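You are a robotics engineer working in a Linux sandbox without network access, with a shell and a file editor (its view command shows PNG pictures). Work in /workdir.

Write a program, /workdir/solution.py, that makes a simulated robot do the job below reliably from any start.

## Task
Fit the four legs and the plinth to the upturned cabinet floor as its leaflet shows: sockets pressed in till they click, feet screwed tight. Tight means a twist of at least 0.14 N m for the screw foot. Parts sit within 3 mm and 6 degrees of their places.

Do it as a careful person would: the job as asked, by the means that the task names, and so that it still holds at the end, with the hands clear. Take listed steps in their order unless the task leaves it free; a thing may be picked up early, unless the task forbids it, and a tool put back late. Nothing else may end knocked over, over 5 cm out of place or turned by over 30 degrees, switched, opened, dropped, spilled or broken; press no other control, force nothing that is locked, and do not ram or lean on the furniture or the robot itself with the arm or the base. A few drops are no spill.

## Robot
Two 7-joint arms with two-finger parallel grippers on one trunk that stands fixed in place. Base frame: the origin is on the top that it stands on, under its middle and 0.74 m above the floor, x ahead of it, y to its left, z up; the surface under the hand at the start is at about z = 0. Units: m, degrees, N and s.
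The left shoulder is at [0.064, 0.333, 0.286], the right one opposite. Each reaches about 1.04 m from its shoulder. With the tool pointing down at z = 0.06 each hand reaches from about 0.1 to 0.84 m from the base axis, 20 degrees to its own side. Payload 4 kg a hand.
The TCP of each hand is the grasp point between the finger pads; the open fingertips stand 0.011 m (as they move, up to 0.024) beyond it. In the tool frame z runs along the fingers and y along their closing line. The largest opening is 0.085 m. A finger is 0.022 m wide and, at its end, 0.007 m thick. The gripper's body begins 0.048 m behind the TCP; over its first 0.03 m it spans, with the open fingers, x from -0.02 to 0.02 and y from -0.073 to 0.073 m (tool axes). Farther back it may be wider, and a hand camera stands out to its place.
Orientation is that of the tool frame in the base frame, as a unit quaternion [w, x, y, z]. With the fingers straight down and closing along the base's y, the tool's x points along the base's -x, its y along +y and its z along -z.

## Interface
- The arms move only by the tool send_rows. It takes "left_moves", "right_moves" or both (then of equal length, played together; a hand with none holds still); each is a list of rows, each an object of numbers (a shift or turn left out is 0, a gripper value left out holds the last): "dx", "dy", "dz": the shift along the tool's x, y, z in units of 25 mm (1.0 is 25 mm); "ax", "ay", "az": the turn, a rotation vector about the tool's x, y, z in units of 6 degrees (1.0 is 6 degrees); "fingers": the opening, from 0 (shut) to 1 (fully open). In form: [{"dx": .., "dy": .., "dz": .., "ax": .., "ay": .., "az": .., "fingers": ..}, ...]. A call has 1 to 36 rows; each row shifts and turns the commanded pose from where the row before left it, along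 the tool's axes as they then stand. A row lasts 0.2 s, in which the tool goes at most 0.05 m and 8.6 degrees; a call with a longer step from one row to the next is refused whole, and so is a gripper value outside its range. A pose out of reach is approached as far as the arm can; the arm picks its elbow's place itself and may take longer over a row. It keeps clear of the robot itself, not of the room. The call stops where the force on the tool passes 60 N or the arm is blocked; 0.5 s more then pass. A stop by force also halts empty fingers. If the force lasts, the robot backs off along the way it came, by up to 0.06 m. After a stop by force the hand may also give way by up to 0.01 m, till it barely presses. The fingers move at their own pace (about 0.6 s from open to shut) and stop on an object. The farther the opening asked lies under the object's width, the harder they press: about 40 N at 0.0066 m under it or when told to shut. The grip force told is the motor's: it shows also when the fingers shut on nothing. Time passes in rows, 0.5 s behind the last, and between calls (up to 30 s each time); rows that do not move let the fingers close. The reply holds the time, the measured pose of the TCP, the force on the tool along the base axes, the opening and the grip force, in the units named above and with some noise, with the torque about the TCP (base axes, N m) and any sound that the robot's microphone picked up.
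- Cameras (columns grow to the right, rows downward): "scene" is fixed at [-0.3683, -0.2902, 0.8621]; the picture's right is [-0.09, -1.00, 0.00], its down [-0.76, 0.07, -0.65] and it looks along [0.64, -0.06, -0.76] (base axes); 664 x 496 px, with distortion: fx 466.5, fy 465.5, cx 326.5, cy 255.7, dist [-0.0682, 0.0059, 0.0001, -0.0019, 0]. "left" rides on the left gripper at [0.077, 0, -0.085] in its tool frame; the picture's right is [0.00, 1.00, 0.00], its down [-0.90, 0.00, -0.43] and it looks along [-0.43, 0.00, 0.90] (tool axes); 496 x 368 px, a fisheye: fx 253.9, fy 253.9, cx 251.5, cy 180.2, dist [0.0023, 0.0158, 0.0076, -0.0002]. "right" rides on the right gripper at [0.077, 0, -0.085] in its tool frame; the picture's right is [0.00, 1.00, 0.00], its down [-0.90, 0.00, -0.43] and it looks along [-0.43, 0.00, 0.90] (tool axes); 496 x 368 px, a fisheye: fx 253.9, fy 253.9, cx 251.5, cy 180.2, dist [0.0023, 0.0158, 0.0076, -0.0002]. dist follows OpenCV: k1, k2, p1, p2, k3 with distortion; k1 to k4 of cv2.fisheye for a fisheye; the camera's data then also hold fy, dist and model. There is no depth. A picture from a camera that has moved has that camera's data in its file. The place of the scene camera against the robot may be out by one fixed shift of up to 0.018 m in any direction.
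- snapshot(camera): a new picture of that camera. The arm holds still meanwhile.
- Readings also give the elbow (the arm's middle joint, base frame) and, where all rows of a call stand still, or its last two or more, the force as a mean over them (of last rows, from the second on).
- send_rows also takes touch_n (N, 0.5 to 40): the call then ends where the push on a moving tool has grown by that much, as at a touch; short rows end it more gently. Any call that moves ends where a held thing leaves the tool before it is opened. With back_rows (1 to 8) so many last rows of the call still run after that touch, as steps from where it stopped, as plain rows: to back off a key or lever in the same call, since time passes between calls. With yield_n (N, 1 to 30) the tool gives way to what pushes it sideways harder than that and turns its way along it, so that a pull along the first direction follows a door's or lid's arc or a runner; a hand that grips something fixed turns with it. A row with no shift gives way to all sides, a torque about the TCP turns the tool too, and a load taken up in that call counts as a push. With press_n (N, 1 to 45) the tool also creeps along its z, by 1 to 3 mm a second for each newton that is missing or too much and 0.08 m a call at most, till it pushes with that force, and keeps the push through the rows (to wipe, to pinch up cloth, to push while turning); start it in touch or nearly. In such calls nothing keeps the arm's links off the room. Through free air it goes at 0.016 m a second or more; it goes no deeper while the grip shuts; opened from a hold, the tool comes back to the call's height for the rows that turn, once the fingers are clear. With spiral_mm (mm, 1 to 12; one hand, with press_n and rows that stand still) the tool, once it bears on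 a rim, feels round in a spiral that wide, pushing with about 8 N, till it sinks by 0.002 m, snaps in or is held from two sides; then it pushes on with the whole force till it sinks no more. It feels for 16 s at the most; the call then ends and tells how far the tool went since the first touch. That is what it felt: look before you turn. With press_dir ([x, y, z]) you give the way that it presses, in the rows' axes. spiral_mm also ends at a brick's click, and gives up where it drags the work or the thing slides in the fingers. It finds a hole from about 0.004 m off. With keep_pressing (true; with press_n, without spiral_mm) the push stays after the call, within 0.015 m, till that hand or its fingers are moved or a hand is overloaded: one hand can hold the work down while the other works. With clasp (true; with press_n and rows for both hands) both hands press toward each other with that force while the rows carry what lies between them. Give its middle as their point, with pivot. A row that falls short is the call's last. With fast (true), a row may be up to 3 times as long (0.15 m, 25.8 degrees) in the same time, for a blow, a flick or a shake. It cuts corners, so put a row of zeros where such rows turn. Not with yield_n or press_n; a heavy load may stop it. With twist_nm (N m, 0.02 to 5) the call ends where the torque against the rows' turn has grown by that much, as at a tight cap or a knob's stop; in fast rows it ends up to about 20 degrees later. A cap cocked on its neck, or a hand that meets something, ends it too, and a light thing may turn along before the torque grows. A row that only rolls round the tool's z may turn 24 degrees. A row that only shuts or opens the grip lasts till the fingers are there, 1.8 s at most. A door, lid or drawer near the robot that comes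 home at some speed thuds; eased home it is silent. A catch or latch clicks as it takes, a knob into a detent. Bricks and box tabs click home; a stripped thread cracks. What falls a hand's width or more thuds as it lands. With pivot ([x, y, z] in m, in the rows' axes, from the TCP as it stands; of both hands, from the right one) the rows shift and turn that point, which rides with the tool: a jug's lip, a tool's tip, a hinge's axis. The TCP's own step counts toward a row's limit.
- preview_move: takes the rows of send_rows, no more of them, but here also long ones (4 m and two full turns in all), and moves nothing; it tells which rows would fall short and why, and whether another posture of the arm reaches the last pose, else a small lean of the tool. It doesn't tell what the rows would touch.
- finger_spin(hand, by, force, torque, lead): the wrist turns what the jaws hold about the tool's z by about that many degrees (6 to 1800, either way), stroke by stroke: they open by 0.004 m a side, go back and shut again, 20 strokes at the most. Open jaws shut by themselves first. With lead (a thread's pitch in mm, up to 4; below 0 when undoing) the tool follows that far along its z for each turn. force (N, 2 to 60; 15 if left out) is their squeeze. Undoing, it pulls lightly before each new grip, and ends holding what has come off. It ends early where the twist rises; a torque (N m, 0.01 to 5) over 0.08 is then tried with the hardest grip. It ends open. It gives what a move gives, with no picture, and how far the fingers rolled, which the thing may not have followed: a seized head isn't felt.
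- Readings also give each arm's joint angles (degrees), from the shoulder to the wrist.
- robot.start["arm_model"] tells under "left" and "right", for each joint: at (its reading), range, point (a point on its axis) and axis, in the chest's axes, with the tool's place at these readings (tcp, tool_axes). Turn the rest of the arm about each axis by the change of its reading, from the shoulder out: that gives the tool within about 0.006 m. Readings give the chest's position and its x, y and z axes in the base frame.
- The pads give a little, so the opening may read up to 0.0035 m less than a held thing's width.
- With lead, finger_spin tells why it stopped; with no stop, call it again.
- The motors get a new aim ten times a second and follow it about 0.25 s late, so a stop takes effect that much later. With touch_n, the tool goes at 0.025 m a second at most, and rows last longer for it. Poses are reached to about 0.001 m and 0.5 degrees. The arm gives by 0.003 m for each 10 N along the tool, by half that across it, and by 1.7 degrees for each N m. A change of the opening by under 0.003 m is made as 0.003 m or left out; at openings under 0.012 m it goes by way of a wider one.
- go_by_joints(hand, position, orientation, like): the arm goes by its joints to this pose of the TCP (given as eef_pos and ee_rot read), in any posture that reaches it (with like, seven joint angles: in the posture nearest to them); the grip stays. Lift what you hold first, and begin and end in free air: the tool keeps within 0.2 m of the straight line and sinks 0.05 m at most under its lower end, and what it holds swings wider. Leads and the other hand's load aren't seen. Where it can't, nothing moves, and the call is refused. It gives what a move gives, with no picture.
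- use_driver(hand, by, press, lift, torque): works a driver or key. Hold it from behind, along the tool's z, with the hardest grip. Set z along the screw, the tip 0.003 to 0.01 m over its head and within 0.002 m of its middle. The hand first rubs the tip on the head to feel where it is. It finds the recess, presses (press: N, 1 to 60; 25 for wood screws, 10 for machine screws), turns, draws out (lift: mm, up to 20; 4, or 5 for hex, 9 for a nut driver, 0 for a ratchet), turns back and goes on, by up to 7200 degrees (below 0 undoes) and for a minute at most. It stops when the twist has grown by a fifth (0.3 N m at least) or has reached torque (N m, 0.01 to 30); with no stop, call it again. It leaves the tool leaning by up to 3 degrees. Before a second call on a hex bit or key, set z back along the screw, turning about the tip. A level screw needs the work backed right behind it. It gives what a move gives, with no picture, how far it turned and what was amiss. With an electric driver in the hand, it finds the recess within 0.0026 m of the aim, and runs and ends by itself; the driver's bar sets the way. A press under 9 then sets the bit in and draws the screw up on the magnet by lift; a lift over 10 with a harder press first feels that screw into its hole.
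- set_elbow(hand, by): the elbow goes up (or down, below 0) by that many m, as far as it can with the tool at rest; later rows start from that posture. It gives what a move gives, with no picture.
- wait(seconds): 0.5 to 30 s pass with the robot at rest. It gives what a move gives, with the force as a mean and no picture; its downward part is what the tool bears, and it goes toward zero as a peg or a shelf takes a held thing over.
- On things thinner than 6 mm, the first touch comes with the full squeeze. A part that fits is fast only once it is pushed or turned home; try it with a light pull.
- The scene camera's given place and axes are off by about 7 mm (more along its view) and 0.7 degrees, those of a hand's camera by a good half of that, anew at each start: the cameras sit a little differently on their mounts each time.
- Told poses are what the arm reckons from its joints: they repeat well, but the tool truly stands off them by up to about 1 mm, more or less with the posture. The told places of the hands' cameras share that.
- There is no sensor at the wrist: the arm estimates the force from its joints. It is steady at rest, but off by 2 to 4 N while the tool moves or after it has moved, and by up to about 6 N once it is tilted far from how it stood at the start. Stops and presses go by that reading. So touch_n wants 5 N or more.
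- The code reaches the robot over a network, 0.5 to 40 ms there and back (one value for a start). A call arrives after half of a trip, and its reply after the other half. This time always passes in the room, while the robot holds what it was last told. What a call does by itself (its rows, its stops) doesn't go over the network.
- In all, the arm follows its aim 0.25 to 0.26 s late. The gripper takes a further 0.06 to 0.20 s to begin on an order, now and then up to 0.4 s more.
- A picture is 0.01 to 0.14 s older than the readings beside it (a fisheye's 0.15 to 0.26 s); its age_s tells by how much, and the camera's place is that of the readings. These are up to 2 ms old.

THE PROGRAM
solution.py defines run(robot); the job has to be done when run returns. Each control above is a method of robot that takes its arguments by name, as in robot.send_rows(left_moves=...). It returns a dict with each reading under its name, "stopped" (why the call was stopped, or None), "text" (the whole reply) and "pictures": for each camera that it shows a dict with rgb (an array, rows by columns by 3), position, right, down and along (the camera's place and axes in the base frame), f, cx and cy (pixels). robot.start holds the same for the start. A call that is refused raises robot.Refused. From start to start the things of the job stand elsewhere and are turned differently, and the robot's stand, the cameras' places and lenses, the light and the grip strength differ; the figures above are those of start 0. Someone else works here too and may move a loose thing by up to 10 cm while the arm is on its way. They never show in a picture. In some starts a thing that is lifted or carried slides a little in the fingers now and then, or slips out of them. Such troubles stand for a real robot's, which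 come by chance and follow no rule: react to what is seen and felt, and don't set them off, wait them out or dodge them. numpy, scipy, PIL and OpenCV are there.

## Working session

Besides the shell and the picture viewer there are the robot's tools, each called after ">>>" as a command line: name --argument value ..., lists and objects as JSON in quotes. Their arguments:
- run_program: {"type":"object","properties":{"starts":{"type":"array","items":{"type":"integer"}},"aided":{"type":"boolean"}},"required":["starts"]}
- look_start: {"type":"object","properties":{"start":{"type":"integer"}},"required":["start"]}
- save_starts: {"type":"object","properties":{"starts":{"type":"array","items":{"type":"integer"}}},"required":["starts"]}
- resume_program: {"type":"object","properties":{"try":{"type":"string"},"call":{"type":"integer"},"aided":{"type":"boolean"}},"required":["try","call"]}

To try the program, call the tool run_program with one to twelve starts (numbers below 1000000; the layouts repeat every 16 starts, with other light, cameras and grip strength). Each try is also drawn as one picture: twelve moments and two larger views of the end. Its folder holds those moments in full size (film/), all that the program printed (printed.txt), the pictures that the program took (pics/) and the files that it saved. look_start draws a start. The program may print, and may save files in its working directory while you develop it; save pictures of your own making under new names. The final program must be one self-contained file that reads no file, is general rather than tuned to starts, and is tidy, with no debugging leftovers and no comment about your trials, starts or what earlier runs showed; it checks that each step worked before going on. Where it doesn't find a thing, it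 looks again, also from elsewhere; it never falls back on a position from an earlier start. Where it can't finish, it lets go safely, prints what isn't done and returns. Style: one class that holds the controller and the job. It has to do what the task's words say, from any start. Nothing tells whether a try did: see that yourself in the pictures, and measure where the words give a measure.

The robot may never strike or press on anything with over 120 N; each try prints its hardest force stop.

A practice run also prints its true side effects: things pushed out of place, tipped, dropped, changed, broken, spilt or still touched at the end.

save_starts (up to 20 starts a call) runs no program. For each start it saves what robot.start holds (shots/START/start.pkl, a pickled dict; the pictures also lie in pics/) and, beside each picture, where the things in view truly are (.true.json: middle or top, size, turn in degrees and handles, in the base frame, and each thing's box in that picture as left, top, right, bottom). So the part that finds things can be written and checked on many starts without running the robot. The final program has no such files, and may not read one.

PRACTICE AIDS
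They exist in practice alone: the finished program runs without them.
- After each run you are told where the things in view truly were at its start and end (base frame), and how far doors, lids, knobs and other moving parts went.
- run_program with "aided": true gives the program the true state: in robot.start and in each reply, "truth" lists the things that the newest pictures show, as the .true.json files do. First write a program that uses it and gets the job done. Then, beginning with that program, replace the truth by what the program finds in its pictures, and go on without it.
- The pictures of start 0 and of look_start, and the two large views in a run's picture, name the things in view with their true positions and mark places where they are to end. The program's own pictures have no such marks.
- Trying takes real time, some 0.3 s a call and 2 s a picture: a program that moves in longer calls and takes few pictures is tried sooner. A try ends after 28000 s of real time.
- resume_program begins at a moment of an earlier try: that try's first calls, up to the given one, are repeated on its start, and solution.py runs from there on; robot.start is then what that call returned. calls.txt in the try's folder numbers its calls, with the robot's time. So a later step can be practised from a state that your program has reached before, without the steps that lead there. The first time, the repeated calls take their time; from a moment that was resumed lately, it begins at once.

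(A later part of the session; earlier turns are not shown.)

```bash
cd /workdir; cat src/00_head.py src/10_vision.py
```

```text
"""Fit four legs and a plinth to an upturned cabinet floor.

The leaflet's order is kept: sockets, tubes, plinth, feet. Every part is found and measured
with a hand camera by fitting its known shape to the pictures, also while it is held.
Poses are 4 x 4 matrices in the robot's base frame; lengths are in m and angles in degrees.
"""
import itertools
from collections import Counter, namedtuple
from contextlib import contextmanager, suppress
from functools import lru_cache, partial
from types import SimpleNamespace

import cv2
import numpy as np
from scipy import ndimage
from scipy.optimize import least_squares
from scipy.spatial.transform import Rotation

X, Y, Z = np.eye(3)

# ---------------------------------------------------------------------------------- shapes

Prism = namedtuple("Prism", "x y half_x half_y z0 z1 corner taper")


def block(size_x, size_y, z0, z1, corner=0.0, x=0.0, y=0.0, taper=1.0):
    """An upright prism with rounded corners, given in mm; taper scales its lower end."""
    return Prism(*(np.array([x, y, size_x / 2, size_y / 2, z0, z1, corner]) / 1000), taper)


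def rod(diameter, z0, z1, **place):
    return block(diameter, diameter, z0, z1, diameter / 2, **place)


# A part's origin is the middle of its lower end, as it stands when fitted.
SOLIDS = {
    "socket": (rod(7.3, 0, 10, x=-18), rod(7.3, 0, 10, x=18), block(55.8, 49.8, 10, 14.5, 8),
               block(35.3, 35.3, 14.5, 37.6)),
    "tube": (block(21.6, 21.6, 0, 20.5), rod(31.8, 20.5, 85)),
    "foot": (rod(19.2, 0, 25), rod(35.8, 25, 32.3), rod(52, 32.3, 37.2, taper=0.69),
             rod(53.9, 37.2, 47)),
    "plinth": (block(359.6, 11.6, 0, 74.6), *(rod(41.8, 36.5, 49.7, x=x, y=46) for x in (-135, 135)),
               *(block(23.4, 21.4, 36.5, 49.7, x=x, y=16.5) for x in (-135, 135))),
}
OPENINGS = {
    "socket": (block(23, 23, 18, 37.6),),
    "tube": (rod(20, 60, 85),),
    "foot": (),
    "plinth": tuple(rod(33.3, 36.5, 49.7, x=x, y=46) for x in (-135, 135)),
}
# Turns about its axis after which a part fits just as well.
SYMMETRY = {"socket": 180, "tube": 90, "foot": 15, "plinth": 360}
# Ways to pinch a part, in mm: at which height, how far the fingertips reach past that point,
# across which width and with how much spare opening; then a toll for the less good ways.
PINCHES = {
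    "socket": ((31, 14, 35.3, 18, 0), (31, 11, 35.3, 18, 2), (34, 12, 35.3, 18, 3),
               (31, 8, 35.3, 18, 5), (32, 10, 35.3, 9, 9), (12.3, 8, 49.8, 16, 20)),
    "tube": ((62, 16, 31.8, 18, 0), (62, 9, 31.8, 18, 4), (46, 9, 31.8, 18, 6),
             (74, 12, 31.8, 18, 5), (58, 6, 31.8, 10, 12)),
    "foot": ((42, 14, 53.9, 18, 0), (42, 8, 53.9, 18, 4), (42, 8, 53.9, 9, 9),
             (12, 8, 19.2, 18, 20)),
    "plinth": ((60, 16, 11.6, 26, 0), (64, 12, 11.6, 16, 6)),
}
# The hand's best lean against a part's axis: at it, the camera sees the end that goes in.
BEST_LEAN = {"socket": 0, "tube": -20, "foot": 0, "plinth": 0}
# Where a part is held while its place is looked at: direction, distance and height; a toll.
HOVERS = ((0, 0.05, 0, 0), (35, 0.055, 0, 3), (-35, 0.055, 0, 3), (0, 0.035, 0.025, 5),
          (0, 0.035, 0.06, 9))
PLINTH_HOVERS = ((0, 0.0, 0.0, 0), (0, 0.0, 0.02, 5))
# How far a part's axis is from upright when it lies on its side.
LYING = {"socket": 107, "tube": 90, "foot": 68, "plinth": 0}

# The panel's frame lies on the table under its middle: x along it, y from front to back.
MAT_TOP, PANEL_TOP = 0.009, 0.027
MAT_COLOUR = (0.96, 1.058, 0.982)
LEGS = np.array([[0.135, -0.045], [-0.135, -0.045], [0.135, 0.070], [-0.135, 0.070]])
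# The height of a part's origin once it is put in, and how far it goes in to get there.
SEAT = {"socket": 0.017, "tube": 0.035, "plinth": 0.027, "foot": 0.1085}
ENTRY = {"socket": 0.010, "tube": 0.020, "plinth": 0.0565, "foot": 0.0115}
# The push (N) that takes a part home, and the twist (N m) to which a foot is tightened.
PUSH, TWIST = {"socket": 45.0, "tube": 15.0, "plinth": 10.0, "foot": 12.0}, 0.3
LIGHT_PUSH = 5.0
THREAD_LENGTH, THREAD_PITCH = 0.012, 0.003
# The middles of the lower ends of the plinth's rings, and how far it is tipped to put them on.
RINGS = np.array([[0.135, 0.046, 0.0365], [-0.135, 0.046, 0.0365]])
RING_RADIUS, RING_TIP = 0.01665, 24
# What each kind of part is put into or onto; None stands for the panel's holes.
CARRIER = {"socket": None, "tube": "socket", "plinth": "tube", "foot": "tube"}
STEPS = [(kind, leg) for kind in SEAT for leg in ((0,) if kind == "plinth" else (1, 0, 3, 2))]
HOLES = np.array([[x + side, y, PANEL_TOP] for x, y in LEGS for side in (-0.018, 0.018)])
KIT = (block(900, 330, -50, 9, y=45), block(360, 220, 9, 27),
       *(block(34, 34, 9, 35, x=x, y=-5) for x in (-331, -245, 245, 331)),
       *(block(62, 26, 9, 21, x=x, y=-87) for x in (-331, -245, 245, 331)),
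       *(block(40, 40, 9, 24, x=x, y=y) for x in (-413, 413) for y in (-85, -10)),
       *(block(30, 7, 9, 22, x=x, y=y) for x in (-60, 60) for y in (123, 149)))
PLINTH_REST = (0.0, 0.136, MAT_TOP)
LEAFLET = (block(560, 30, -10, 335),)
LEAFLET_FOOT, LEAFLET_LEAN = (0.0, 0.228, 0.0), -34.0
TABLE = (block(4000, 4000, -100, 0),)
LOOSE_LAYER = (block(4000, 4000, -100, 88),)
TRUNK = (rod(98, 0, 58), rod(80, 58, 88), block(200, 62, 86, 108, x=-22),
         block(70, 36, 108, 300, x=-15), block(110, 36, 300, 900, x=-35),
         *(rod(96, 0, 160, x=60, y=y) for y in (-330, 330)),
         *(rod(124, 160, 340, x=60, y=y) for y in (-330, 330)))

# -------------------------------------------------------------------------------- geometry


def turn(axis, degrees):
    """Rotation(s) about an axis, as poses."""
    vectors = np.radians(np.asarray(degrees, float))[..., None] * np.asarray(axis, float)
    poses = np.tile(np.eye(4), vectors.shape[:-1] + (1, 1))
    poses[..., :3, :3] = Rotation.from_rotvec(vectors.reshape(-1, 3)).as_matrix().reshape(
        vectors.shape + (3,))
    return poses


def shift(vector):
    """Translation(s), as poses."""
    vector = np.asarray(vector, float)
    poses = np.tile(np.eye(4), vector.shape[:-1] + (1, 1))
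    poses[..., :3, 3] = vector
    return poses


def nudge(step):
    """The pose of a shift (m) followed by a rotation vector (rad)."""
    return shift(step[:3]) @ turn(step[3:6], np.degrees(1.0))


def carry(poses, points):
    """Points (M, 3) as seen through pose(s)."""
    return points @ np.swapaxes(poses[..., :3, :3], -1, -2) + poses[..., None, :3, 3]


def combine(*factors):
    """All products of one pose out of each factor."""
    poses = np.eye(4)[None]
    for factor in factors:
        poses = (poses[:, None] @ np.reshape(factor, (1, -1, 4, 4))).reshape(-1, 4, 4)
    return poses


def norm(vectors):
    return np.linalg.norm(vectors, axis=-1)


def unit(vectors):
    return vectors / (norm(vectors)[..., None] + 1e-12)


def angle(a, b):
    return np.degrees(np.arccos(np.clip((unit(a) * unit(b)).sum(-1), -1, 1)))


def turn_between(a, b):
    """The angle between the orientations of poses."""
    trace = (a[..., :3, :3] * b[..., :3, :3]).sum((-1, -2))
    return np.degrees(np.arccos(np.clip((trace - 1) / 2, -1, 1)))


def wrap(degrees):
    return (degrees + 180) % 360 - 180


inverse = np.linalg.inv
POINTING_DOWN = turn(Y, 180)


def distance_to(bodies, points, limit=0.1):
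    """Signed distance of points from the nearest of the bodies (pose, prisms), up to limit."""
    flat = points.reshape(-1, 3)
    nearest = np.full(len(flat), limit)
    for pose, prisms in bodies:
        local = (flat - pose[:3, 3]) @ pose[:3, :3]
        low, high = bounds(prisms)
        close = np.flatnonzero(((local > low - limit) & (local < high + limit)).all(1))
        if not len(close):
            continue
        x, y, z = local[close].T
        for p in prisms:
            dx = abs(x - p.x) - p.half_x + p.corner
            dy = abs(y - p.y) - p.half_y + p.corner
            side = (np.hypot(np.maximum(dx, 0), np.maximum(dy, 0))
                    + np.minimum(np.maximum(dx, dy), 0) - p.corner)
            end = np.maximum(p.z0 - z, z - p.z1)
            gap = (np.hypot(np.maximum(side, 0), np.maximum(end, 0))
                   + np.minimum(np.maximum(side, end), 0))
            nearest[close] = np.minimum(nearest[close], gap)
    return nearest.reshape(points.shape[:-1])


def bounds(prisms):
    p = Prism(*np.transpose(prisms))
    return (np.min([p.x - p.half_x, p.y - p.half_y, p.z0], axis=1),
            np.max([p.x + p.half_x, p.y + p.half_y, p.z1], axis=1))


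@lru_cache(None)
def rims(prism):
    """The lower and the upper outline of a prism, counter-clockwise."""
    count = 1 if prism.corner == 0 else 4 if prism.corner < 0.009 else 8
    arc = np.radians((np.arange(4 * count) + 0.5) * 90 / count)
    ray = np.c_[np.cos(arc), np.sin(arc)]
    outline = np.sign(ray) * [prism.half_x - prism.corner, prism.half_y - prism.corner]
    outline += ray * prism.corner * (1 + 0.2 / count ** 2)
    return tuple(np.c_[outline * scale + [prism.x, prism.y], np.full(len(arc), z)]
                 for scale, z in ((prism.taper, prism.z0), (1.0, prism.z1)))


@lru_cache(None)
def faces(prism):
    """Outward normals and offsets of a prism's sides, then of its bottom and its top."""
    low, high = rims(prism)
    sides = unit(np.cross(np.roll(high, -1, 0) - high, high - low))
    return np.r_[sides, [-Z, Z]], np.r_[(sides * high).sum(1), -prism.z0, prism.z1]


@lru_cache(None)
def edges(kind, spacing=0.002):
    """Points on a part's edges, with each edge's direction and its two faces' normals."""
    rows = []
    for prism in SOLIDS[kind] + OPENINGS[kind]:
        low, high = rims(prism)
        sides = faces(prism)[0][:-2]
        for i, side in enumerate(sides):
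            lines = [(high[i], high[(i + 1) % len(sides)], Z, Z)]
            if prism in SOLIDS[kind]:
                lines = [lines[0][:2] + (side, Z), (low[i], low[(i + 1) % len(sides)], side, -Z),
                         (low[i], high[i], side, sides[i - 1])]
            for start, end, first, second in lines:
                count = int(np.clip(round(norm(end - start) / spacing), 1, 40))
                rows += [(start + (end - start) * (k + 0.5) / count, unit(end - start), first,
                          second) for k in range(count)]
    return tuple(np.transpose(rows, (1, 0, 2)))


@lru_cache(None)
def corners(kind):
    return np.vstack([rim for prism in SOLIDS[kind] for rim in rims(prism)])


@lru_cache(None)
def filling(kind, spacing):
    """A grid of points that fills a part."""
    low, high = bounds(SOLIDS[kind])
    axes = [np.linspace(a + 0.001, b - 0.001, int((b - a) / spacing) + 2)
            for a, b in zip(low, high)]
    points = np.stack(np.meshgrid(*axes), -1).reshape(-1, 3)
    return points[distance_to([(np.eye(4), SOLIDS[kind])], points) < 0]


def fingertip(opening):
    """How far the fingertips stand beyond the TCP: they swing forward as they shut."""
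    return np.sqrt(0.0575 ** 2 - (opening / 2 - 0.0055) ** 2) - 0.033


@lru_cache(64)
def hand_spheres(opening):
    """Spheres (x, y, z, radius) that cover the hand, in the tool frame."""
    tip, pad = fingertip(opening) * 1000, opening * 500
    spheres = [(0, 0, z, 44) for z in (-108, -140, -175, -210, -245, -275)]
    spheres += [(84, 0, -97, 26), (55, 0, -112, 18), (-40, 0, -100, 27), (0, 0, -68, 22)]
    spheres += [(60, y, -145, 27) for y in (-28, 0, 28)]
    for side in (-1, 1):
        spheres += [(x, side * (pad + 3.5), tip - z, 3.6)
                    for x in (-7.5, 0, 7.5) for z in (3.5, 9, 15, 21, 27, 34)]
        spheres += [(x, side * (pad + 8), tip - z, 6) for x in (-3, 3) for z in (13, 22, 31)]
        spheres += [(x, side * (pad + y), tip - 49, 13) for x in (-7, 7) for y in (9, 20)]
        spheres += [(x, side * y, z, 14) for x in (-7, 7)
                    for y, z in ((pad / 2 + 16, tip / 2 - 58), (pad / 2 + 39, tip / 2 - 64),
                                 (pad / 5 + 50, -85), (25, -72))]
    return np.array(spheres) / 1000


def hand_gap(tools, opening, bodies):
    """The least gap, up to 0.01 m, between the bodies and the hand at each tool pose."""
    spheres = hand_spheres(opening)
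    gaps = np.full(tools.shape[:-2], 0.01)
    for group in (spheres[spheres[:, 3] < 0.015], spheres[spheres[:, 3] >= 0.015]):
        reach = distance_to(bodies, carry(tools, group[:, :3]), group[:, 3].max() + 0.01)
        gaps = np.minimum(gaps, (reach - group[:, 3]).min(-1))
    return gaps


@lru_cache(None)
def grips(kind):
    """Tool poses in a part's frame, by symmetric turn and by way of holding; each way's data."""
    ways = []
    step = {"socket": 90, "plinth": 180}.get(kind, 15)
    spins, leans = np.arange(0, SYMMETRY[kind], step), np.arange(-180, 180, 10)
    for height, past, width, spare, toll in np.divide(PINCHES[kind], [1000, 1000, 1000, 1000, 1]):
        poses = combine(shift(height * Z), turn(Z, spins), POINTING_DOWN, turn(Y, leans),
                        shift((past - fingertip(width)) * Z))
        off_best = np.tile(abs(wrap(leans - BEST_LEAN[kind])), len(spins))
        tolls = toll + off_best / 6 + 8 * (off_best > 0) * (BEST_LEAN[kind] == 0)
        free = hand_gap(poses, width + 0.004, [(np.eye(4), SOLIDS[kind])]) > 0.0008
        ways += [(pose, width, width + spare, cost) for pose, cost in zip(poses[free], tolls[free])]
    poses, width, opening, toll = map(np.array, zip(*ways))
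    return SimpleNamespace(poses=alike(kind)[:, None] @ poses, width=width, opening=opening,
                           toll=toll)


def alike(kind):
    return turn(Z, np.arange(0, 360, SYMMETRY[kind]))


def aloft(tools, bottom=np.inf, height=0.112):
    """Tool poses raised till the hand, and a load with that lowest point, clear all loose parts."""
    spheres = hand_spheres(0.06)
    lowest = (carry(tools, spheres[:, :3])[..., 2] - spheres[:, 3]).min(-1) - 0.005
    return shift(np.maximum(height - np.minimum(lowest, bottom), 0.02)[..., None] * Z) @ tools


def backed(tools, distance=0.045):
    return tools @ shift(-distance * Z)


def tipped(degrees):
    """The plinth's turn about the lower edge of its rings' holes that lies away from the board."""
    edge = RINGS.mean(0) + RING_RADIUS * Y
    return shift(edge) @ turn(X, -degrees) @ shift(-edge)


def top_of(kind, pose):
    return carry(pose, bounds(SOLIDS[kind])[1][None] * Z)[0]


def middle_of(kind, poses):
    return carry(poses, np.mean(bounds(SOLIDS[kind]), 0)[None])[..., 0, :]


def lowest_point(kind, poses):
    return carry(poses, corners(kind))[..., 2].min(-1)


# ------------------------------------------------------------------------------------- arm


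def arm_chain(model, joints):
    """Tool poses, and points and directions of the joint axes, for postures (N, 7)."""
    pose = np.tile(shift(model.chest), (len(joints), 1, 1))
    points, axes = [], []
    for point, axis, change in zip(model.points, model.axes, (joints - model.at).T):
        points.append(pose[:, :3, :3] @ point + pose[:, :3, 3])
        axes.append(pose[:, :3, :3] @ axis)
        pose = pose @ (shift(point) @ turn(axis, change) @ shift(-point))
    return pose @ model.tool, np.stack(points, 1), np.stack(axes, 1)


def arm_settle(model, joints, goals, steps=4):
    """Postures that reach the goals with the least joint motion, and which of them are valid."""
    for step in range(steps + 1):
        tools, points, axes = arm_chain(model, joints)
        error = np.c_[goals[:, :3, 3] - tools[:, :3, 3],
                      np.cross(tools[:, :3, :3], goals[:, :3, :3], axis=1).sum(2) / 2]
        if step < steps:
            rates = np.concatenate([np.cross(axes, tools[:, None, :3, 3] - points), axes], 2)
            pull = np.linalg.solve(np.swapaxes(rates, 1, 2) @ rates + 1e-5 * np.eye(6),
                                   error[..., None])
            joints = joints + np.degrees(rates @ pull)[..., 0]
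    within = ((joints > model.low) & (joints < model.high)).all(1)
    return joints, within & (norm(error) < 0.001)


def arm_postures(model, goals, swivels=(0, -30, 30, -60, 60)):
    """Rough elbow-up postures for the goals, and the goal that each one belongs to."""
    straight, points, axes = (a[0] for a in arm_chain(model, np.zeros((1, 7))))
    upper, lower = points[3, 2] - points[1, 2], points[5, 2] - points[3, 2]
    index, swivel, flip = (a.ravel() for a in np.meshgrid(np.arange(len(goals)), swivels, (1, -1)))
    reach = (goals[index, :3, 3] - goals[index, :3, 2] * (straight[2, 3] - points[5, 2])
             - [*points[0, :2], points[1, 2]])
    bend = np.arccos(np.clip((norm(reach) ** 2 - upper ** 2 - lower ** 2) / (2 * upper * lower),
                             -1, 1))
    out, across = lower * np.sin(bend) * [np.cos(np.radians(swivel)), np.sin(np.radians(swivel))]
    ahead = np.sqrt(np.maximum(norm(reach[:, :2]) ** 2 - across ** 2, 0))
    heading = np.degrees(np.arctan2(reach[:, 1], reach[:, 0]) - np.arctan2(across, ahead))
    lean = np.degrees(np.arctan2(ahead, reach[:, 2])
                      - np.arctan2(out, upper + lower * np.cos(bend)))
    forearm = turn(Z, heading) @ turn(Y, lean) @ turn(Z, swivel) @ turn(Y, np.degrees(bend))
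    wrist = np.swapaxes(forearm, 1, 2)[:, :3, :3] @ goals[index, :3, :3] @ straight[:3, :3].T
    joints = np.c_[heading, lean, swivel, np.degrees(np.c_[
        bend, np.arctan2(flip * wrist[:, 1, 2], flip * wrist[:, 0, 2]),
        flip * np.arccos(np.clip(wrist[:, 2, 2], -1, 1)),
        np.arctan2(flip * wrist[:, 2, 1], -flip * wrist[:, 2, 0])])]
    joints = wrap(joints * np.sign(axes[:, 1] + axes[:, 2]))
    within = ((joints > model.low) & (joints < model.high)).all(1)
    return joints[within], index[within]


def arm_spheres(model, joints, opening):
    """Tool poses, and centres (N, M, 3) and radii of spheres that cover the hand and the arm."""
    tools, points, _ = arm_chain(model, joints)
    hand = hand_spheres(opening)
    links = [points[:, a] + (points[:, b] - points[:, a]) * share
             for a, b, shares in ((1, 3, (0.45, 0.6, 0.75, 0.9, 1)),
                                  (3, 5, (0.2, 0.4, 0.6, 0.8, 1))) for share in shares]
    centres = np.concatenate([carry(tools, hand[:, :3]), np.stack(links, 1)], 1)
    return tools, centres, np.r_[hand[:, 3], np.full(5, 0.075), np.full(5, 0.062)]


# -------------------------------------------------------------------------------- pictures

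VOXEL = 0.004
GOOD_FIT = 0.6


def camera_pose(picture):
    pose = shift(picture["position"])
    pose[:3, :3] = np.transpose([picture["right"], picture["down"], picture["along"]])
    return pose


def project(view, points):
    """Pixel coordinates of points; those behind the camera fall outside the picture."""
    x, y, z = np.moveaxis((points - view.pose[:3, 3]) @ view.pose[:3, :3], -1, 0)
    lens, k = view.lens, view.lens["dist"]
    off_axis = np.hypot(x, y) + 1e-9
    if lens["model"] == "fisheye":
        radius = np.minimum(np.arctan2(off_axis, z), 1.5)
        radius = radius * np.polyval([k[3], k[2], k[1], k[0], 1], radius ** 2)
    else:
        radius = np.minimum(off_axis / np.maximum(z, 1e-6), 1.5)
        radius = radius * np.polyval([k[4], k[1], k[0], 1], radius ** 2)
    return np.stack([lens["cx"] + lens["f"] * radius * x / off_axis,
                     lens["cy"] + lens["fy"] * radius * y / off_axis], -1)


def sight_lines(view, pixels):
    """Unit directions in the base frame through pixels (N, 2) of a hand camera."""
    lens, k = view.lens, view.lens["dist"]
    flat = (pixels - [lens["cx"], lens["cy"]]) / [lens["f"], lens["fy"]]
    off_axis = norm(flat)
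    for _ in range(8):
        off_axis = norm(flat) / np.polyval([k[3], k[2], k[1], k[0], 1], off_axis ** 2)
    return np.c_[unit(flat) * np.sin(off_axis)[:, None], np.cos(off_axis)] @ view.pose[:3, :3].T


def sample(image, pixels):
    """An image's values at pixel coordinates, 0 outside it."""
    flat = pixels.reshape(-1, 2).astype(np.float32)
    grid = np.resize(flat, (len(flat) // 1024 + 1, 1024, 2))
    values = cv2.remap(image, grid, None, cv2.INTER_LINEAR).reshape(-1, *image.shape[2:])
    return values[:len(flat)].reshape(pixels.shape[:-1] + image.shape[2:])


def paint(mask, view, pose, prisms, value=1):
    """Fill the outline of a body into a mask."""
    for prism in prisms:
        low, high = rims(prism)
        cuts = np.linspace(0, 1, int((prism.z1 - prism.z0) / 0.06) + 2)
        for a, b in zip(cuts, cuts[1:]):
            pixels = project(view, carry(pose, np.r_[low + (high - low) * a,
                                                     low + (high - low) * b]))
            if (norm(pixels - [view.lens["cx"], view.lens["cy"]]) < 1.35 * view.lens["f"]).any():
                hull = cv2.convexHull(np.round(pixels * 16).astype(np.int32))
                cv2.fillConvexPoly(mask, hull, value, shift=4)
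    return mask


def unhidden(view, centres, radii):
    """Where a hand camera's picture is not covered by the spheres or by the lens rim."""
    mask = np.zeros(view.rgb.shape[:2], np.uint8)
    cv2.circle(mask, (int(view.lens["cx"]), int(view.lens["cy"])), int(1.05 * view.lens["f"]), 1,
               -1)
    arc = np.linspace(0, 2 * np.pi, 12, endpoint=False)[:, None]
    for centre, radius in zip(centres, radii):
        line = centre - view.pose[:3, 3]
        if norm(line) > 1.5 * radius and angle(line, view.pose[:3, 2]) < 80:
            across = unit(np.cross(line, view.pose[:3, 0]))
            ring = across * np.cos(arc) + np.cross(unit(line), across) * np.sin(arc)
            pixels = project(view, centre + ring * (1.04 * radius + 0.0005))
            cv2.fillConvexPoly(mask, cv2.convexHull(np.round(pixels).astype(np.int32)), 0)
    return mask


def find_kit(views, cell=0.01):
    """The kit's rough pose, from its green mat with the white panel on it, and the match."""
    xs, ys = np.arange(-0.3, 1.2, cell), np.arange(-1.1, 1.1, cell)
    ground = np.stack(np.meshgrid(xs, ys, [0.015]), -1)[:, :, 0]
    total, count = np.zeros(ground.shape[:2] + (2,)), np.zeros(ground.shape[:2])
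    for view in views:
        pixels = project(view, ground)
        seen = sample(view.free, pixels) > 0
        rgb = sample(cv2.GaussianBlur(view.rgb, (0, 0), 1.5), pixels) + 10
        green = rgb @ [-1, 2, -1] / rgb.sum(-1)
        white = rgb.min(-1) / np.median(rgb.min(-1)[seen])
        total[seen] += np.c_[np.clip((green[seen] - np.median(green[seen])) / 0.06, -0.3, 1),
                             np.clip((white[seen] - 1) / 0.5, -0.3, 1)]
        count += seen
    evidence = (total / np.maximum(count, 1)[..., None]).astype(np.float32)
    window = np.stack(np.meshgrid(*[np.arange(-56, 57) * cell] * 2, [0.0]), -1)[:, :, 0]
    best = (0.0, None)
    for heading in range(0, 360, 2):
        x, y, _ = np.moveaxis(window @ turn(Z, heading)[:3, :3], -1, 0)
        panel = (abs(x) < 0.18) & (abs(y) < 0.11)
        mat = (abs(x) < 0.45) & (abs(y - 0.045) < 0.165) & ~panel
        around = (abs(x) < 0.5) & (abs(y - 0.045) < 0.215) & ~mat
        kernels = mat / mat.sum() - around / around.sum(), (panel / panel.sum() - mat / mat.sum())
        score = sum(cv2.filter2D(evidence[..., i], -1, kernel, borderType=cv2.BORDER_CONSTANT)
                    for i, kernel in enumerate(kernels))
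        row, column = np.unravel_index(score.argmax(), score.shape)
        if score.max() > best[0]:
            best = score.max(), shift([xs[column], ys[row], 0]) @ turn(Z, heading)
    return best[1], best[0]


def find_holes(view):
    """Pixel centres of the small dark spots on a white ground."""
    blue = view.rgb[..., 2]
    ground = cv2.medianBlur(blue.astype(np.uint8), 31).astype(np.float32) + 1
    shade = cv2.GaussianBlur(blue, (0, 0), 0.7) / ground
    labels, _ = ndimage.label(shade < 0.75)
    found, white = [], view.rgb[blue >= np.percentile(blue, 90)].mean(0)
    for number, box in enumerate(ndimage.find_objects(labels), 1):
        wide = tuple(slice(s.start - 4, s.stop + 4) for s in box)
        sizes = [s.stop - s.start for s in box]
        if (not 3 <= min(sizes) <= max(sizes) <= 24 or min(s.start for s in wide) < 0
                or wide[0].stop > blue.shape[0] or wide[1].stop > blue.shape[1]):
            continue
        spot = ndimage.binary_dilation(labels[wide] == number, iterations=2)
        around = view.rgb[wide][~spot].mean(0) / white
        if (view.free[wide].all() and shade[wide][~spot].min() > 0.8 and shade[wide].min() < 0.62
                and around.min() > 0.8 * around.max() and around.min() > 0.45):
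            weight = np.clip((0.9 - shade[wide]) / 0.35, 0, 1) * spot
            row, column = ndimage.center_of_mass(weight)
            found.append((wide[1].start + column, wide[0].start + row))
    return np.reshape(found, (-1, 2))


def at_height(view, pixels, height):
    lines = sight_lines(view, pixels)
    return view.pose[:3, 3] + lines * ((height - view.pose[2, 3]) / lines[:, 2:])


def match_holes(view, panel, tolerance):
    """The numbers and the pixels of the panel's holes that a picture shows."""
    pixels = find_holes(view)
    if not len(pixels):
        return np.zeros(0, int), pixels
    gaps = norm(carry(panel, HOLES)[:, None] - at_height(view, pixels, panel[2, 3] + PANEL_TOP))
    numbers = np.flatnonzero(gaps.min(1) < tolerance)
    return numbers, pixels[gaps.argmin(1)[numbers]]


def find_panel(view, rough):
    """The panel's pose from its holes, either way round near a rough pose; None if unsure."""
    spots = at_height(view, find_holes(view), PANEL_TOP)
    best = (6, None)
    for (a, b), (i, j) in itertools.product(itertools.permutations(spots, 2),
                                            itertools.combinations(range(8), 2)):
        span, known = b - a, HOLES[j] - HOLES[i]
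        if norm(known) < 0.2 or abs(norm(span) - norm(known)) > 0.015:
            continue
        pose = turn(Z, np.degrees(np.arctan2(span[1], span[0]) - np.arctan2(known[1], known[0])))
        pose[:3, 3] = (a + b) / 2 - pose[:3, :3] @ (HOLES[i] + HOLES[j]) / 2
        gaps = norm(carry(pose, HOLES)[:, None] - spots).min(1)
        score = (gaps < 0.009).sum() + 1 / (1 + 1000 * gaps.mean())
        if score > best[0] and norm(pose[:3, 3] - rough[:3, 3]) < 0.07:
            best = score, pose
    return best[1]


def right_way_round(views, panel):
    """The holes lie nearer to the panel's back edge than to its front, which tells the two apart."""
    ways = panel, panel @ shift(Y * (LEGS[0, 1] + LEGS[2, 1])) @ turn(Z, 180)
    strip = np.array([[x, y, PANEL_TOP] for x in np.linspace(-0.1, 0.1, 9) for y in (-0.1, -0.092)])

    def whiteness(way):
        pixels = [project(view, carry(way, strip)) for view in views]
        return np.median(np.concatenate([sample(view.rgb[..., 2], where)[sample(view.free, where) > 0]
                                         for view, where in zip(views, pixels)]))

    return max(ways, key=whiteness)


def seen_from(view, mount):
    """The same picture with another place of the camera on the hand."""
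    return SimpleNamespace(**{**vars(view), "pose": view.tool @ mount})


def calibrate(views, mount, panel):
    """The camera's place on the hand and the panel's pose that best explain the holes seen."""
    def apply(step):
        return mount @ nudge(step), panel @ nudge(np.r_[step[6:9], 0, 0, step[9]])

    def misses(step):
        new_mount, new_panel = apply(step)
        return np.concatenate(
            [(project(seen_from(view, new_mount), carry(new_panel, HOLES[numbers])) - pixels).ravel()
             for view, (numbers, pixels) in zip(views, matches)]
            + [step[:6] / [0.02, 0.02, 0.02, 0.04, 0.04, 0.04], [step[8] / 0.001]])

    step = np.zeros(10)
    for tolerance in (0.017, 0.008, 0.003):
        matches = [match_holes(seen_from(view, apply(step)[0]), apply(step)[1], tolerance)
                   for view in views]
        step = least_squares(misses, step, x_scale=0.001, loss="cauchy").x
    count = sum(len(numbers) for numbers, _ in matches)
    return (*apply(step), count, np.sqrt(np.mean(misses(step) ** 2)))
```

```bash
cd /workdir; cat src/15_parts.py
```

```text
def colour_balance(views, kit):
    """The camera's gains for red, green and blue, from how it shows the mat."""
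    spots = carry(kit, np.array([[x, y, MAT_TOP] for x in np.arange(-0.43, 0.44, 0.02)
                                 for y in (0.05, 0.08, 0.11, 0.16, 0.19) if abs(x) > 0.2]))
    colours = []
    for view in views:
        pixels = project(view, spots)
        colours.append(sample(view.rgb, pixels)[sample(view.free, pixels) > 0] + 1)
    colours = np.vstack(colours)
    return np.median(colours / colours.mean(1, keepdims=True), 0) / MAT_COLOUR


def develop(view, balance):
    """Add a picture's tones, and how much each pixel looks like a dark or a grey part."""
    red, green, blue = np.moveaxis(view.rgb / np.float32(balance), -1, 0)
    light = (red + green + blue) / 3
    orange, greenish = (cv2.GaussianBlur(tint, (0, 0), 0.9)
                        for tint in (red - blue, green - (red + blue) / 2))
    tint = np.maximum(orange / 0.31, greenish / 0.085)
    ground = (tint > 0.7 * light + 10) & (view.free > 0)
    level = np.percentile(light[ground], 60) if ground.sum() > 2000 else 150.0
    light = cv2.GaussianBlur(light, (0, 0), 0.6) / level
    white = light + 1.5 * np.minimum(orange / level, 0)
    view.parts = np.clip(np.minimum(1.35 - 1.6 * tint / level, (1.15 - white) / 0.3),
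                         0, 1).astype(np.float32)
    view.brown = np.clip(np.minimum((orange / (light * level + 10) - 0.37) / 0.12, (1.1 - light) / 0.2),
                         0, 1).astype(np.float32)
    view.tones = np.dstack([light, orange / level * 0.5, greenish / level * 1.5]).astype(np.float32)
    return view


def likeness(view, kind, pixels):
    """How much the picture looks like a part of that kind at the pixels (0 to 1)."""
    like = sample(view.parts, pixels)
    return np.maximum(like, sample(view.brown, pixels)) if kind == "plinth" else like


def crossings(origin, points, pose, prisms, shrink):
    """Where sight lines first enter the prisms, as a share of the way to the points."""
    start = (origin - pose[:3, 3]) @ pose[:3, :3]
    ways = (points - origin) @ pose[:3, :3]
    first = np.full(len(points), np.inf)
    for prism in prisms:
        normals, offsets = faces(prism)
        rates = ways @ normals.T + 1e-12
        shares = (offsets - shrink - normals @ start) / rates
        enter = np.where(rates < 0, shares, -np.inf).max(1)
        leave = np.where(rates > 0, shares, np.inf).min(1)
        first = np.where((enter < leave) & (leave > 0), np.minimum(first, enter), first)
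    return first


def in_the_way(view, kind, pose, bodies):
    """Those prisms of the bodies that may hide some of a part at the pose."""
    lines = carry(pose, filling(kind, 0.02)) - view.pose[:3, 3]
    ways = view.pose[:3, 3] + lines * np.linspace(0.3, 1.0, 12)[:, None, None]
    return [(place, (prism,)) for place, prisms in bodies
            if distance_to([(place, prisms)], ways, 0.03).min() < 0.025 for prism in prisms
            if distance_to([(place, (prism,))], ways, 0.03).min() < 0.025]


def visible_edges(view, kind, pose, bodies):
    """Edge points that a view shows: their places, directions, sides and if they are outline."""
    points, directions, first, second = edges(kind)
    eye = carry(inverse(pose), view.pose[None, :3, 3])[0]
    facing = [((eye - points) * normal).sum(1) > 0 for normal in (first, second)]
    contour = facing[0] != facing[1]
    crease = facing[0] & facing[1] & ((first * second).sum(1) < 0.85)
    opening = facing[0] & ((first * second).sum(1) > 0.9999)
    index = np.flatnonzero(contour | crease | opening)
    hit = crossings(eye, points[index], np.eye(4), SOLIDS[kind], 0.0002)
    clear = hit > 1
    world = carry(pose, points[index])
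    for place, prisms in bodies:
        clear &= crossings(view.pose[:3, 3], world, place, prisms, -0.0003) > 0.995
    outline = (contour[index] & np.isinf(hit))[clear]
    index = index[clear]
    return points[index], directions[index], (first + second)[index], outline


def seek_edges(view, kind, pose, bodies, reach):
    """Search the picture across each edge point, up to reach pixels to either side."""
    points, directions, sides, outline = visible_edges(view, kind, pose, bodies)
    pixels, ahead, beside = project(view, carry(pose, np.stack(
        [points, points + 0.0005 * directions, points + 0.0005 * sides])))
    along = ahead - pixels
    across = unit(along[:, ::-1] * [1, -1])
    across *= np.sign(((beside - pixels) * across).sum(1) + 1e-9)[:, None]
    steps = np.arange(-reach - 1.5, reach + 1.6, 0.5)
    lines = pixels[:, None] + across[:, None] * steps[:, None]
    tones = sum(sample(view.tones, lines + unit(along)[:, None] * aside) for aside in (-1, 0, 1)) / 3
    rise = tones[:, 3:] - tones[:, :-3]
    strength = norm(rise) / (0.25 + tones[..., :1].mean(1) / 3)
    inward = rise[..., 0] + 2 * (rise[..., 1] + rise[..., 2]) < 0
    strength[outline[:, None] & inward & (kind != "plinth")] *= 0.2
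    steps = steps[:-3] + 0.75
    before, here, after = strength[:, :-2], strength[:, 1:-1], strength[:, 2:]
    merit = np.sqrt(here) * np.exp(-(steps[1:-1] / reach) ** 2) * ((here >= before) & (here > after))
    rows, best = np.arange(len(points)), merit.argmax(1)
    before, here, after = before[rows, best], here[rows, best], after[rows, best]
    offset = steps[best + 1] + np.clip(0.25 * (after - before) / (2 * here - before - after + 1e-9),
                                       -0.5, 0.5)
    usable = sample(view.free, lines[:, [0, len(steps) // 2, -1]]).all(1) & (norm(along) > 0.1)
    weight = np.clip((here - 0.04) / 0.2, 0, 1) * (merit.max(1) > 0)
    weight *= np.where(outline, 1.0, 0.5) * np.minimum(norm(along) * 2, 1)
    inside, outside = likeness(view, kind, pixels + across * np.array([-2.0, 2.5])[:, None, None])
    return SimpleNamespace(**{name: values[usable] for name, values in dict(
        points=points, across=across, found=pixels + across * offset[:, None], offset=offset,
        weight=weight, outline=outline, contrast=inside - 0.5 * outside,
        sharp=here > 0.07).items()})


def agreement(match):
    """How well each edge point meets an edge, once a small shift of the whole view is taken out."""
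    weighted = match.across * match.weight[:, None]
    slip = np.linalg.solve(weighted.T @ match.across + 4 * np.eye(2), weighted.T @ match.offset)
    return match.sharp * np.exp(-(match.offset - match.across @ slip) ** 2)


def fit_shape(kind, pose, views, bodies=(), slack=(0.01,) * 3 + (10,) * 3, reaches=(6, 4, 2.5, 2),
              middle=None):
    """Refine a part's pose on its edges in the views, and tell how well it then fits (0 to 1).

    slack says how far the given pose may be off, along and about the axes of a frame in the
    part: by default its own axes, at its middle.
    """
    middle = shift(np.mean(bounds(SOLIDS[kind]), 0)) if middle is None else middle
    given, stiffness = pose @ middle, 1 / np.r_[slack[:3], np.radians(slack[3:])]
    hiders = [in_the_way(view, kind, pose, bodies) for view in views]
    trials = middle @ np.stack([nudge(step) for step in np.eye(7, 6) * 1e-4]) @ inverse(middle)
    for reach in (*reaches, None):
        matches = [seek_edges(view, kind, pose, near, reach or 2)
                   for view, near in zip(views, hiders)]
        for _ in range(3 if reach else 0):
            drift = inverse(given) @ pose @ middle
            rates = [np.diag(stiffness)]
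            misses = [np.r_[drift[:3, 3], Rotation.from_matrix(drift[:3, :3]).as_rotvec()] * stiffness]
            for view, match in zip(views, matches):
                gaps = ((project(view, carry(pose @ trials, match.points)) - match.found)
                        * match.across).sum(-1)
                trust = np.sqrt(match.weight) / (1 + (gaps[6] / (0.4 * reach)) ** 2)
                rates.append((gaps[:6] - gaps[6]).T / 1e-4 * trust[:, None])
                misses.append(gaps[6] * trust)
            step = np.linalg.lstsq(np.vstack(rates), -np.concatenate(misses), rcond=None)[0]
            pose = pose @ middle @ nudge(step) @ inverse(middle)
    if sum(match.outline.sum() for match in matches) < 12:
        return pose, 0.0
    agreed = np.concatenate([agreement(match) for match in matches])
    outline, contrast = (np.concatenate([getattr(match, name) for match in matches])
                         for name in ("outline", "contrast"))
    return pose, (np.average(agreed, weights=np.where(outline, 1, 0.4))
                  * np.clip(contrast, 0, 1)[outline].mean() ** 0.3)


def sweep(kind, pose, changes, views, bodies):
    """Of many poses near a given one, that whose outline best divides part from ground."""
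    poses, merit = pose @ changes, np.zeros(len(changes))
    for view in views:
        points, directions, sides, outline = visible_edges(
            view, kind, pose, in_the_way(view, kind, pose, bodies))
        across = unit(np.cross(directions, points - carry(inverse(pose), view.pose[None, :3, 3])))
        across *= np.sign((across * sides).sum(1))[:, None]
        picked = np.flatnonzero(outline)[::outline.sum() // 70 + 1]
        for side in (-1, 1):
            pixels = project(view, carry(poses, (points + side * 0.0025 * across)[picked]))
            merit -= side * ((likeness(view, kind, pixels) - 0.5) * sample(view.free, pixels)).sum(1)
    return poses[merit.argmax()]


def carve(views, points, known, layer="parts"):
    """Which points look like a part from every side, leaving aside the known bodies."""
    yes, no = np.zeros((2, len(points)))
    for view in views:
        hidden = np.zeros_like(view.free)
        for pose, prisms in known:
            paint(hidden, view, pose, prisms)
        hidden = cv2.dilate(hidden, np.ones((3, 3), np.uint8))
        verdict = np.where(getattr(view, layer) > 0.5, 1 - hidden, 2).astype(np.uint8) * view.free
        index = np.flatnonzero((no < 3) & (norm(points - view.pose[:3, 3]) < 0.5))
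        column, row = np.round(project(view, points[index])).astype(int).T
        inside = (column >= 0) & (column < verdict.shape[1]) & (row >= 0) & (row < verdict.shape[0])
        votes = verdict[row[inside], column[inside]]
        yes[index[inside]] += votes == 1
        no[index[inside]] += votes == 2
    return (yes >= 2) & (no < 3) & (no <= 0.25 * yes)


@lru_cache(None)
def attitudes(kind):
    """Orientations about its middle that cover all the ways in which a part can lie."""
    poses = [turn(Z, heading) @ turn(Y, tilt) for tilt in range(0, 181, 15) for heading in
             np.linspace(0, 360, int(20 * np.sin(np.radians(tilt))) + 1, endpoint=False)]
    spins = np.arange(0, 180, 22.5) if kind == "socket" else [0]
    return combine(poses, turn(Z, spins), shift(-np.mean(bounds(SOLIDS[kind]), 0)))


def guesses(kind, solid, origin, count):
    """Poses in which a part fills much of a voxel solid, the best and distinct ones first."""
    depth = ndimage.distance_transform_edt(solid) - ndimage.distance_transform_edt(~solid)
    field = ndimage.gaussian_filter(np.clip(depth, -3, 1), 0.8)
    slopes = np.stack(np.gradient(ndimage.gaussian_filter(np.clip(depth, -6, 2), 1.0)), -1)
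    cells = np.argwhere(solid)
    thickness = ndimage.gaussian_filter(solid.astype(float), 3)
    seed = np.unravel_index(thickness.argmax(), solid.shape)
    places = np.tile(cells[norm(cells - seed) < 9].mean(0), (len(attitudes(kind)), 1))
    clouds = carry(attitudes(kind), filling(kind, 0.008)) / VOXEL
    for _ in range(8):
        index = tuple(np.moveaxis(np.clip(np.round(clouds + places[:, None]).astype(int), 0,
                                          np.array(solid.shape) - 1), -1, 0))
        places += 3 * slopes[index].mean(1)
    poses = shift(origin + places * VOXEL) @ attitudes(kind)
    merit, upright = field[index].mean(1), poses[:, 2, 2] > 0.999
    standing = poses[(merit + 9 * upright).argmax()].copy()
    standing[2, 3] = min(standing[2, 3], MAT_TOP) if standing[2, 3] < 0.025 else standing[2, 3]
    chosen = list(standing @ turn(Z, np.arange(0, 180, 22.5) if kind == "socket" else [0]))
    merit[angle(poses[:, :3, 2], Z) < 10] = -np.inf
    for _ in range(count):
        chosen.append(poses[merit.argmax()])
        similar = angle(poses[:, :3, 2], chosen[-1][:3, 2]) < 28
        if kind == "socket":
            similar &= abs(poses[:, :3, 0] @ chosen[-1][:3, 0]) > 0.85
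        merit[similar] = -np.inf
    return chosen


def best_views(views, point, count):
    """Near and clear views of a point, from different sides."""
    if not views:
        return []
    lines = np.array([view.pose[:3, 3] - point for view in views])
    patch = point + np.r_[np.eye(3), -np.eye(3)] * 0.025
    merit = np.array([sample(view.free, project(view, patch)).mean() ** 2 for view in views])
    merit = merit / norm(lines) ** 2 * (norm(lines) < 0.5)
    chosen = []
    while len(chosen) < count and merit.max() > 0:
        chosen.append(merit.argmax())
        merit *= np.clip(angle(lines, lines[chosen[-1]]) / 30, 0.3, 1)
        merit[chosen[-1]] = 0
    return [views[i] for i in chosen]


def fit_turned(kind, pose, views, bodies, **options):
    """Like fit_shape, but also trying the turns about its axis that are easily mixed up."""
    fits = [fit_shape(kind, pose, views, bodies, **options)]
    for spin in {"socket": (90,), "tube": (22.5, 45, 67.5)}.get(kind, ()):
        fits.append(fit_shape(kind, fits[0][0] @ turn(Z, spin), views, bodies,
                              **{**options, "reaches": (4, 2.5, 2)}))
    return max(fits, key=lambda fit: fit[1])


def fit_held(kind, tool, grip, views, bodies=()):
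    """The pose of a part that may have slid or swung between the finger pads, and its fit."""
    start, hand = tool @ grip, inverse(grip)
    pads = (shift(carry(hand, 0.01 * Z[None])[0])
            @ turn(Z, np.degrees(np.arctan2(hand[1, 1], hand[0, 1])) - 90))
    rocks, spins = kind == "foot", kind == "tube"
    slack = (5e-4, 1e-4, 5e-4, 1.0 if rocks else 0.1, 0.5, 2.0 if spins else 0.1)

    def attempt(guess):
        pose, quality = fit_shape(kind, guess, views, bodies, slack, (5, 3, 2), pads)
        toll = (8 * norm(((pose - start) @ pads)[:3, 3]) + 0.015 * angle(pose[:3, 2], start[:3, 2])
                + 0.002 * turn_between(pose, start))
        return SimpleNamespace(pose=pose, quality=quality, merit=quality - min(toll, 0.12))

    def best_of(pose, changes):
        return max(map(attempt, pose @ pads @ changes @ inverse(pads)), key=lambda fit: fit.merit)

    slides = shift(np.outer(np.arange(0, 0.021, 0.004), -Z))
    best = best_of(start, slides)
    if best.quality < GOOD_FIT - 0.1:
        best = best_of(start, combine(slides, shift(np.outer([0, -0.006, 0.006], X)),
                                      turn(Y, [0, -10, 10, -22, 22, -36, 36, -52, 52])))
    if spins:
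        best = best_of(best.pose, inverse(pads) @ turn(Z, np.arange(-40, 45, 10)) @ pads)
    steps = np.concatenate([shift(0.002 * np.array([X, -X, Z, -Z])), turn(Y, [-7, -3, 3, 7]),
                            turn(X, [-3, 3] if rocks else [0]), turn(Z, [-4, 4] if spins else [0])])
    for _ in range(4):
        better = best_of(best.pose, steps)
        if better.merit < best.merit + 0.005:
            break
        best = better
    return best.pose, best.quality


def identify(starts, views, bodies, rounds):
    """The best fit (kind, pose, fit) from rough guesses; a poor one is shaken and fitted anew."""
    random, best = np.random.default_rng(0), (None, None, 0.0)
    for _ in range(rounds):
        fits = []
        for kind, guess in starts:
            near = best_views(views, middle_of(kind, guess), 4)
            if near:
                fits.append((kind, near, *fit_shape(kind, guess, near, bodies,
                                                    reaches=(9, 6, 4, 2.5, 2))))
        fits.sort(key=lambda fit: -fit[3])
        ranks = [fit[0] for fit in fits]
        best = max([best] + [(kind, *fit_turned(kind, pose, near, bodies))
                             for i, (kind, near, pose, _) in enumerate(fits)
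                             if i < 2 or ranks.index(kind) == i], key=lambda fit: fit[2])
        if best[2] > GOOD_FIT + 0.1:
            break
        starts = [(kind, shaken(kind, pose, random)) for kind, _, pose, _ in fits[:5] * 4]
    return best


def shaken(kind, pose, random):
    middle = shift(np.mean(bounds(SOLIDS[kind]), 0))
    return pose @ middle @ nudge(random.normal(0, [0.002] * 3 + [0.25] * 3)) @ inverse(middle)


def find_parts(views, frame, low, high, known, fixtures, kinds, tries=4):
    """New parts (kind, pose, fit) in a box of the frame, and places where others may stand."""
    grid = np.stack(np.meshgrid(*map(np.arange, low, high, [VOXEL] * 3), indexing="ij"), -1)
    points = carry(frame, grid.reshape(-1, 3))
    alive = np.flatnonzero(carve(views, points, known))
    alive = alive[distance_to(fixtures + known, points[alive]) > 0]
    found, suspects = [], []
    while True:
        solid = np.zeros(grid.shape[:3], bool)
        solid.flat[alive] = True
        labels, _ = ndimage.label(ndimage.binary_opening(solid, np.ones((3, 3, 2))))
        sizes = np.bincount(labels.ravel())[1:] * VOXEL ** 3
        if sizes.max(initial=0) < 1.2e-5:
            return found, suspects
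        cells = np.argwhere(labels == sizes.argmax() + 1)
        first, last = np.maximum(cells.min(0) - 8, 0), cells.max(0) + 9
        piece = ndimage.binary_dilation((labels == sizes.argmax() + 1)[tuple(map(slice, first, last))],
                                        iterations=4, mask=solid[tuple(map(slice, first, last))])
        bodies = known + [(pose, SOLIDS[kind]) for kind, pose, _ in found]
        starts = [(kind, frame @ guess) for kind in kinds for guess in
                  guesses(kind, np.pad(piece, 4), grid[tuple(first)] - 4 * VOXEL, tries)]
        kind, pose, quality = identify(starts, views, fixtures + bodies, rounds=tries // 4)
        before = len(alive)
        if quality > GOOD_FIT:
            body = (pose, SOLIDS[kind])
            alive = alive[distance_to([body], points[alive]) > 0.006]
        if len(alive) < before - 100:
            found.append((kind, pose, quality))
            alive = alive[carve(views, points[alive], bodies + [body])]
        else:
            alive = np.setdiff1d(alive, np.ravel_multi_index(cells.T, solid.shape))
            if cells[:, 2].min() < 6:
                suspects.append(carry(frame, grid[tuple(cells.T)]).mean(0) * [1, 1, 0] + 0.03 * Z)


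def something_new(view, point, bodies):
    """Whether a picture shows, near a point, something like a part that no known body explains."""
    known = np.zeros_like(view.free)
    for pose, prisms in bodies:
        paint(known, view, pose, prisms)
    odd = (view.parts > 0.8) & (view.free > cv2.dilate(known, np.ones((11, 11), np.uint8)))
    rows, columns = np.nonzero(ndimage.binary_opening(odd, np.ones((13, 13))))
    places = at_height(view, np.c_[columns, rows], 0.03)
    return (norm((places - point)[:, :2]) < 0.1).sum() > 300


def find_plinth(views, frame, low, high, known):
    """The plinth's pose from its brown board, and the fit; the pose is None if it isn't seen."""
    grid = np.stack(np.meshgrid(*map(np.arange, low, high, [0.006] * 3), indexing="ij"), -1)
    points = carry(frame, grid.reshape(-1, 3))
    labels, _ = ndimage.label(carve(views, points, (), "brown").reshape(grid.shape[:3]))
    clouds = [points[labels.ravel() == number]
              for number in np.flatnonzero(np.bincount(labels.ravel())[1:] > 200) + 1]
    clouds.sort(key=lambda cloud: norm(np.sqrt(np.linalg.eigvalsh(np.cov(cloud.T)))
                                       - [0.005, 0.02, 0.1]))
    fits = [(None, 0.0)]
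    for cloud in clouds[:3]:
        along = unit(np.linalg.svd(cloud - cloud.mean(0), full_matrices=False)[2][0] * [1, 1, 0])
        line = turn(Z, np.degrees(np.arctan2(along[1], along[0])))
        middle = line[:3, :3] @ np.mean(np.percentile(cloud @ line[:3, :3], [2, 98], axis=0), 0)
        ends = middle + np.outer([-0.15, 0.15], along)
        near = list({id(view): view for end in ends for view in best_views(views, end, 3)}.values())
        changes = combine(turn(Z, np.arange(-7, 7.1, 1)), shift(np.outer(np.arange(-6, 7), 0.008 * X)),
                          shift(np.outer(np.arange(-7, 8), 0.003 * Y)))
        for guess in combine(shift([[*middle[:2], z] for z in (MAT_TOP, PANEL_TOP)]) @ line,
                             turn(Z, [0, 180])):
            guess = sweep("plinth", guess, changes, near, known)
            fits.append(fit_shape("plinth", guess, near, known, (0.02, 0.01, 3e-4, 0.1, 0.1, 3)))
        if max(quality for _, quality in fits) > GOOD_FIT:
            break
    return max(fits, key=lambda fit: fit[1])
```

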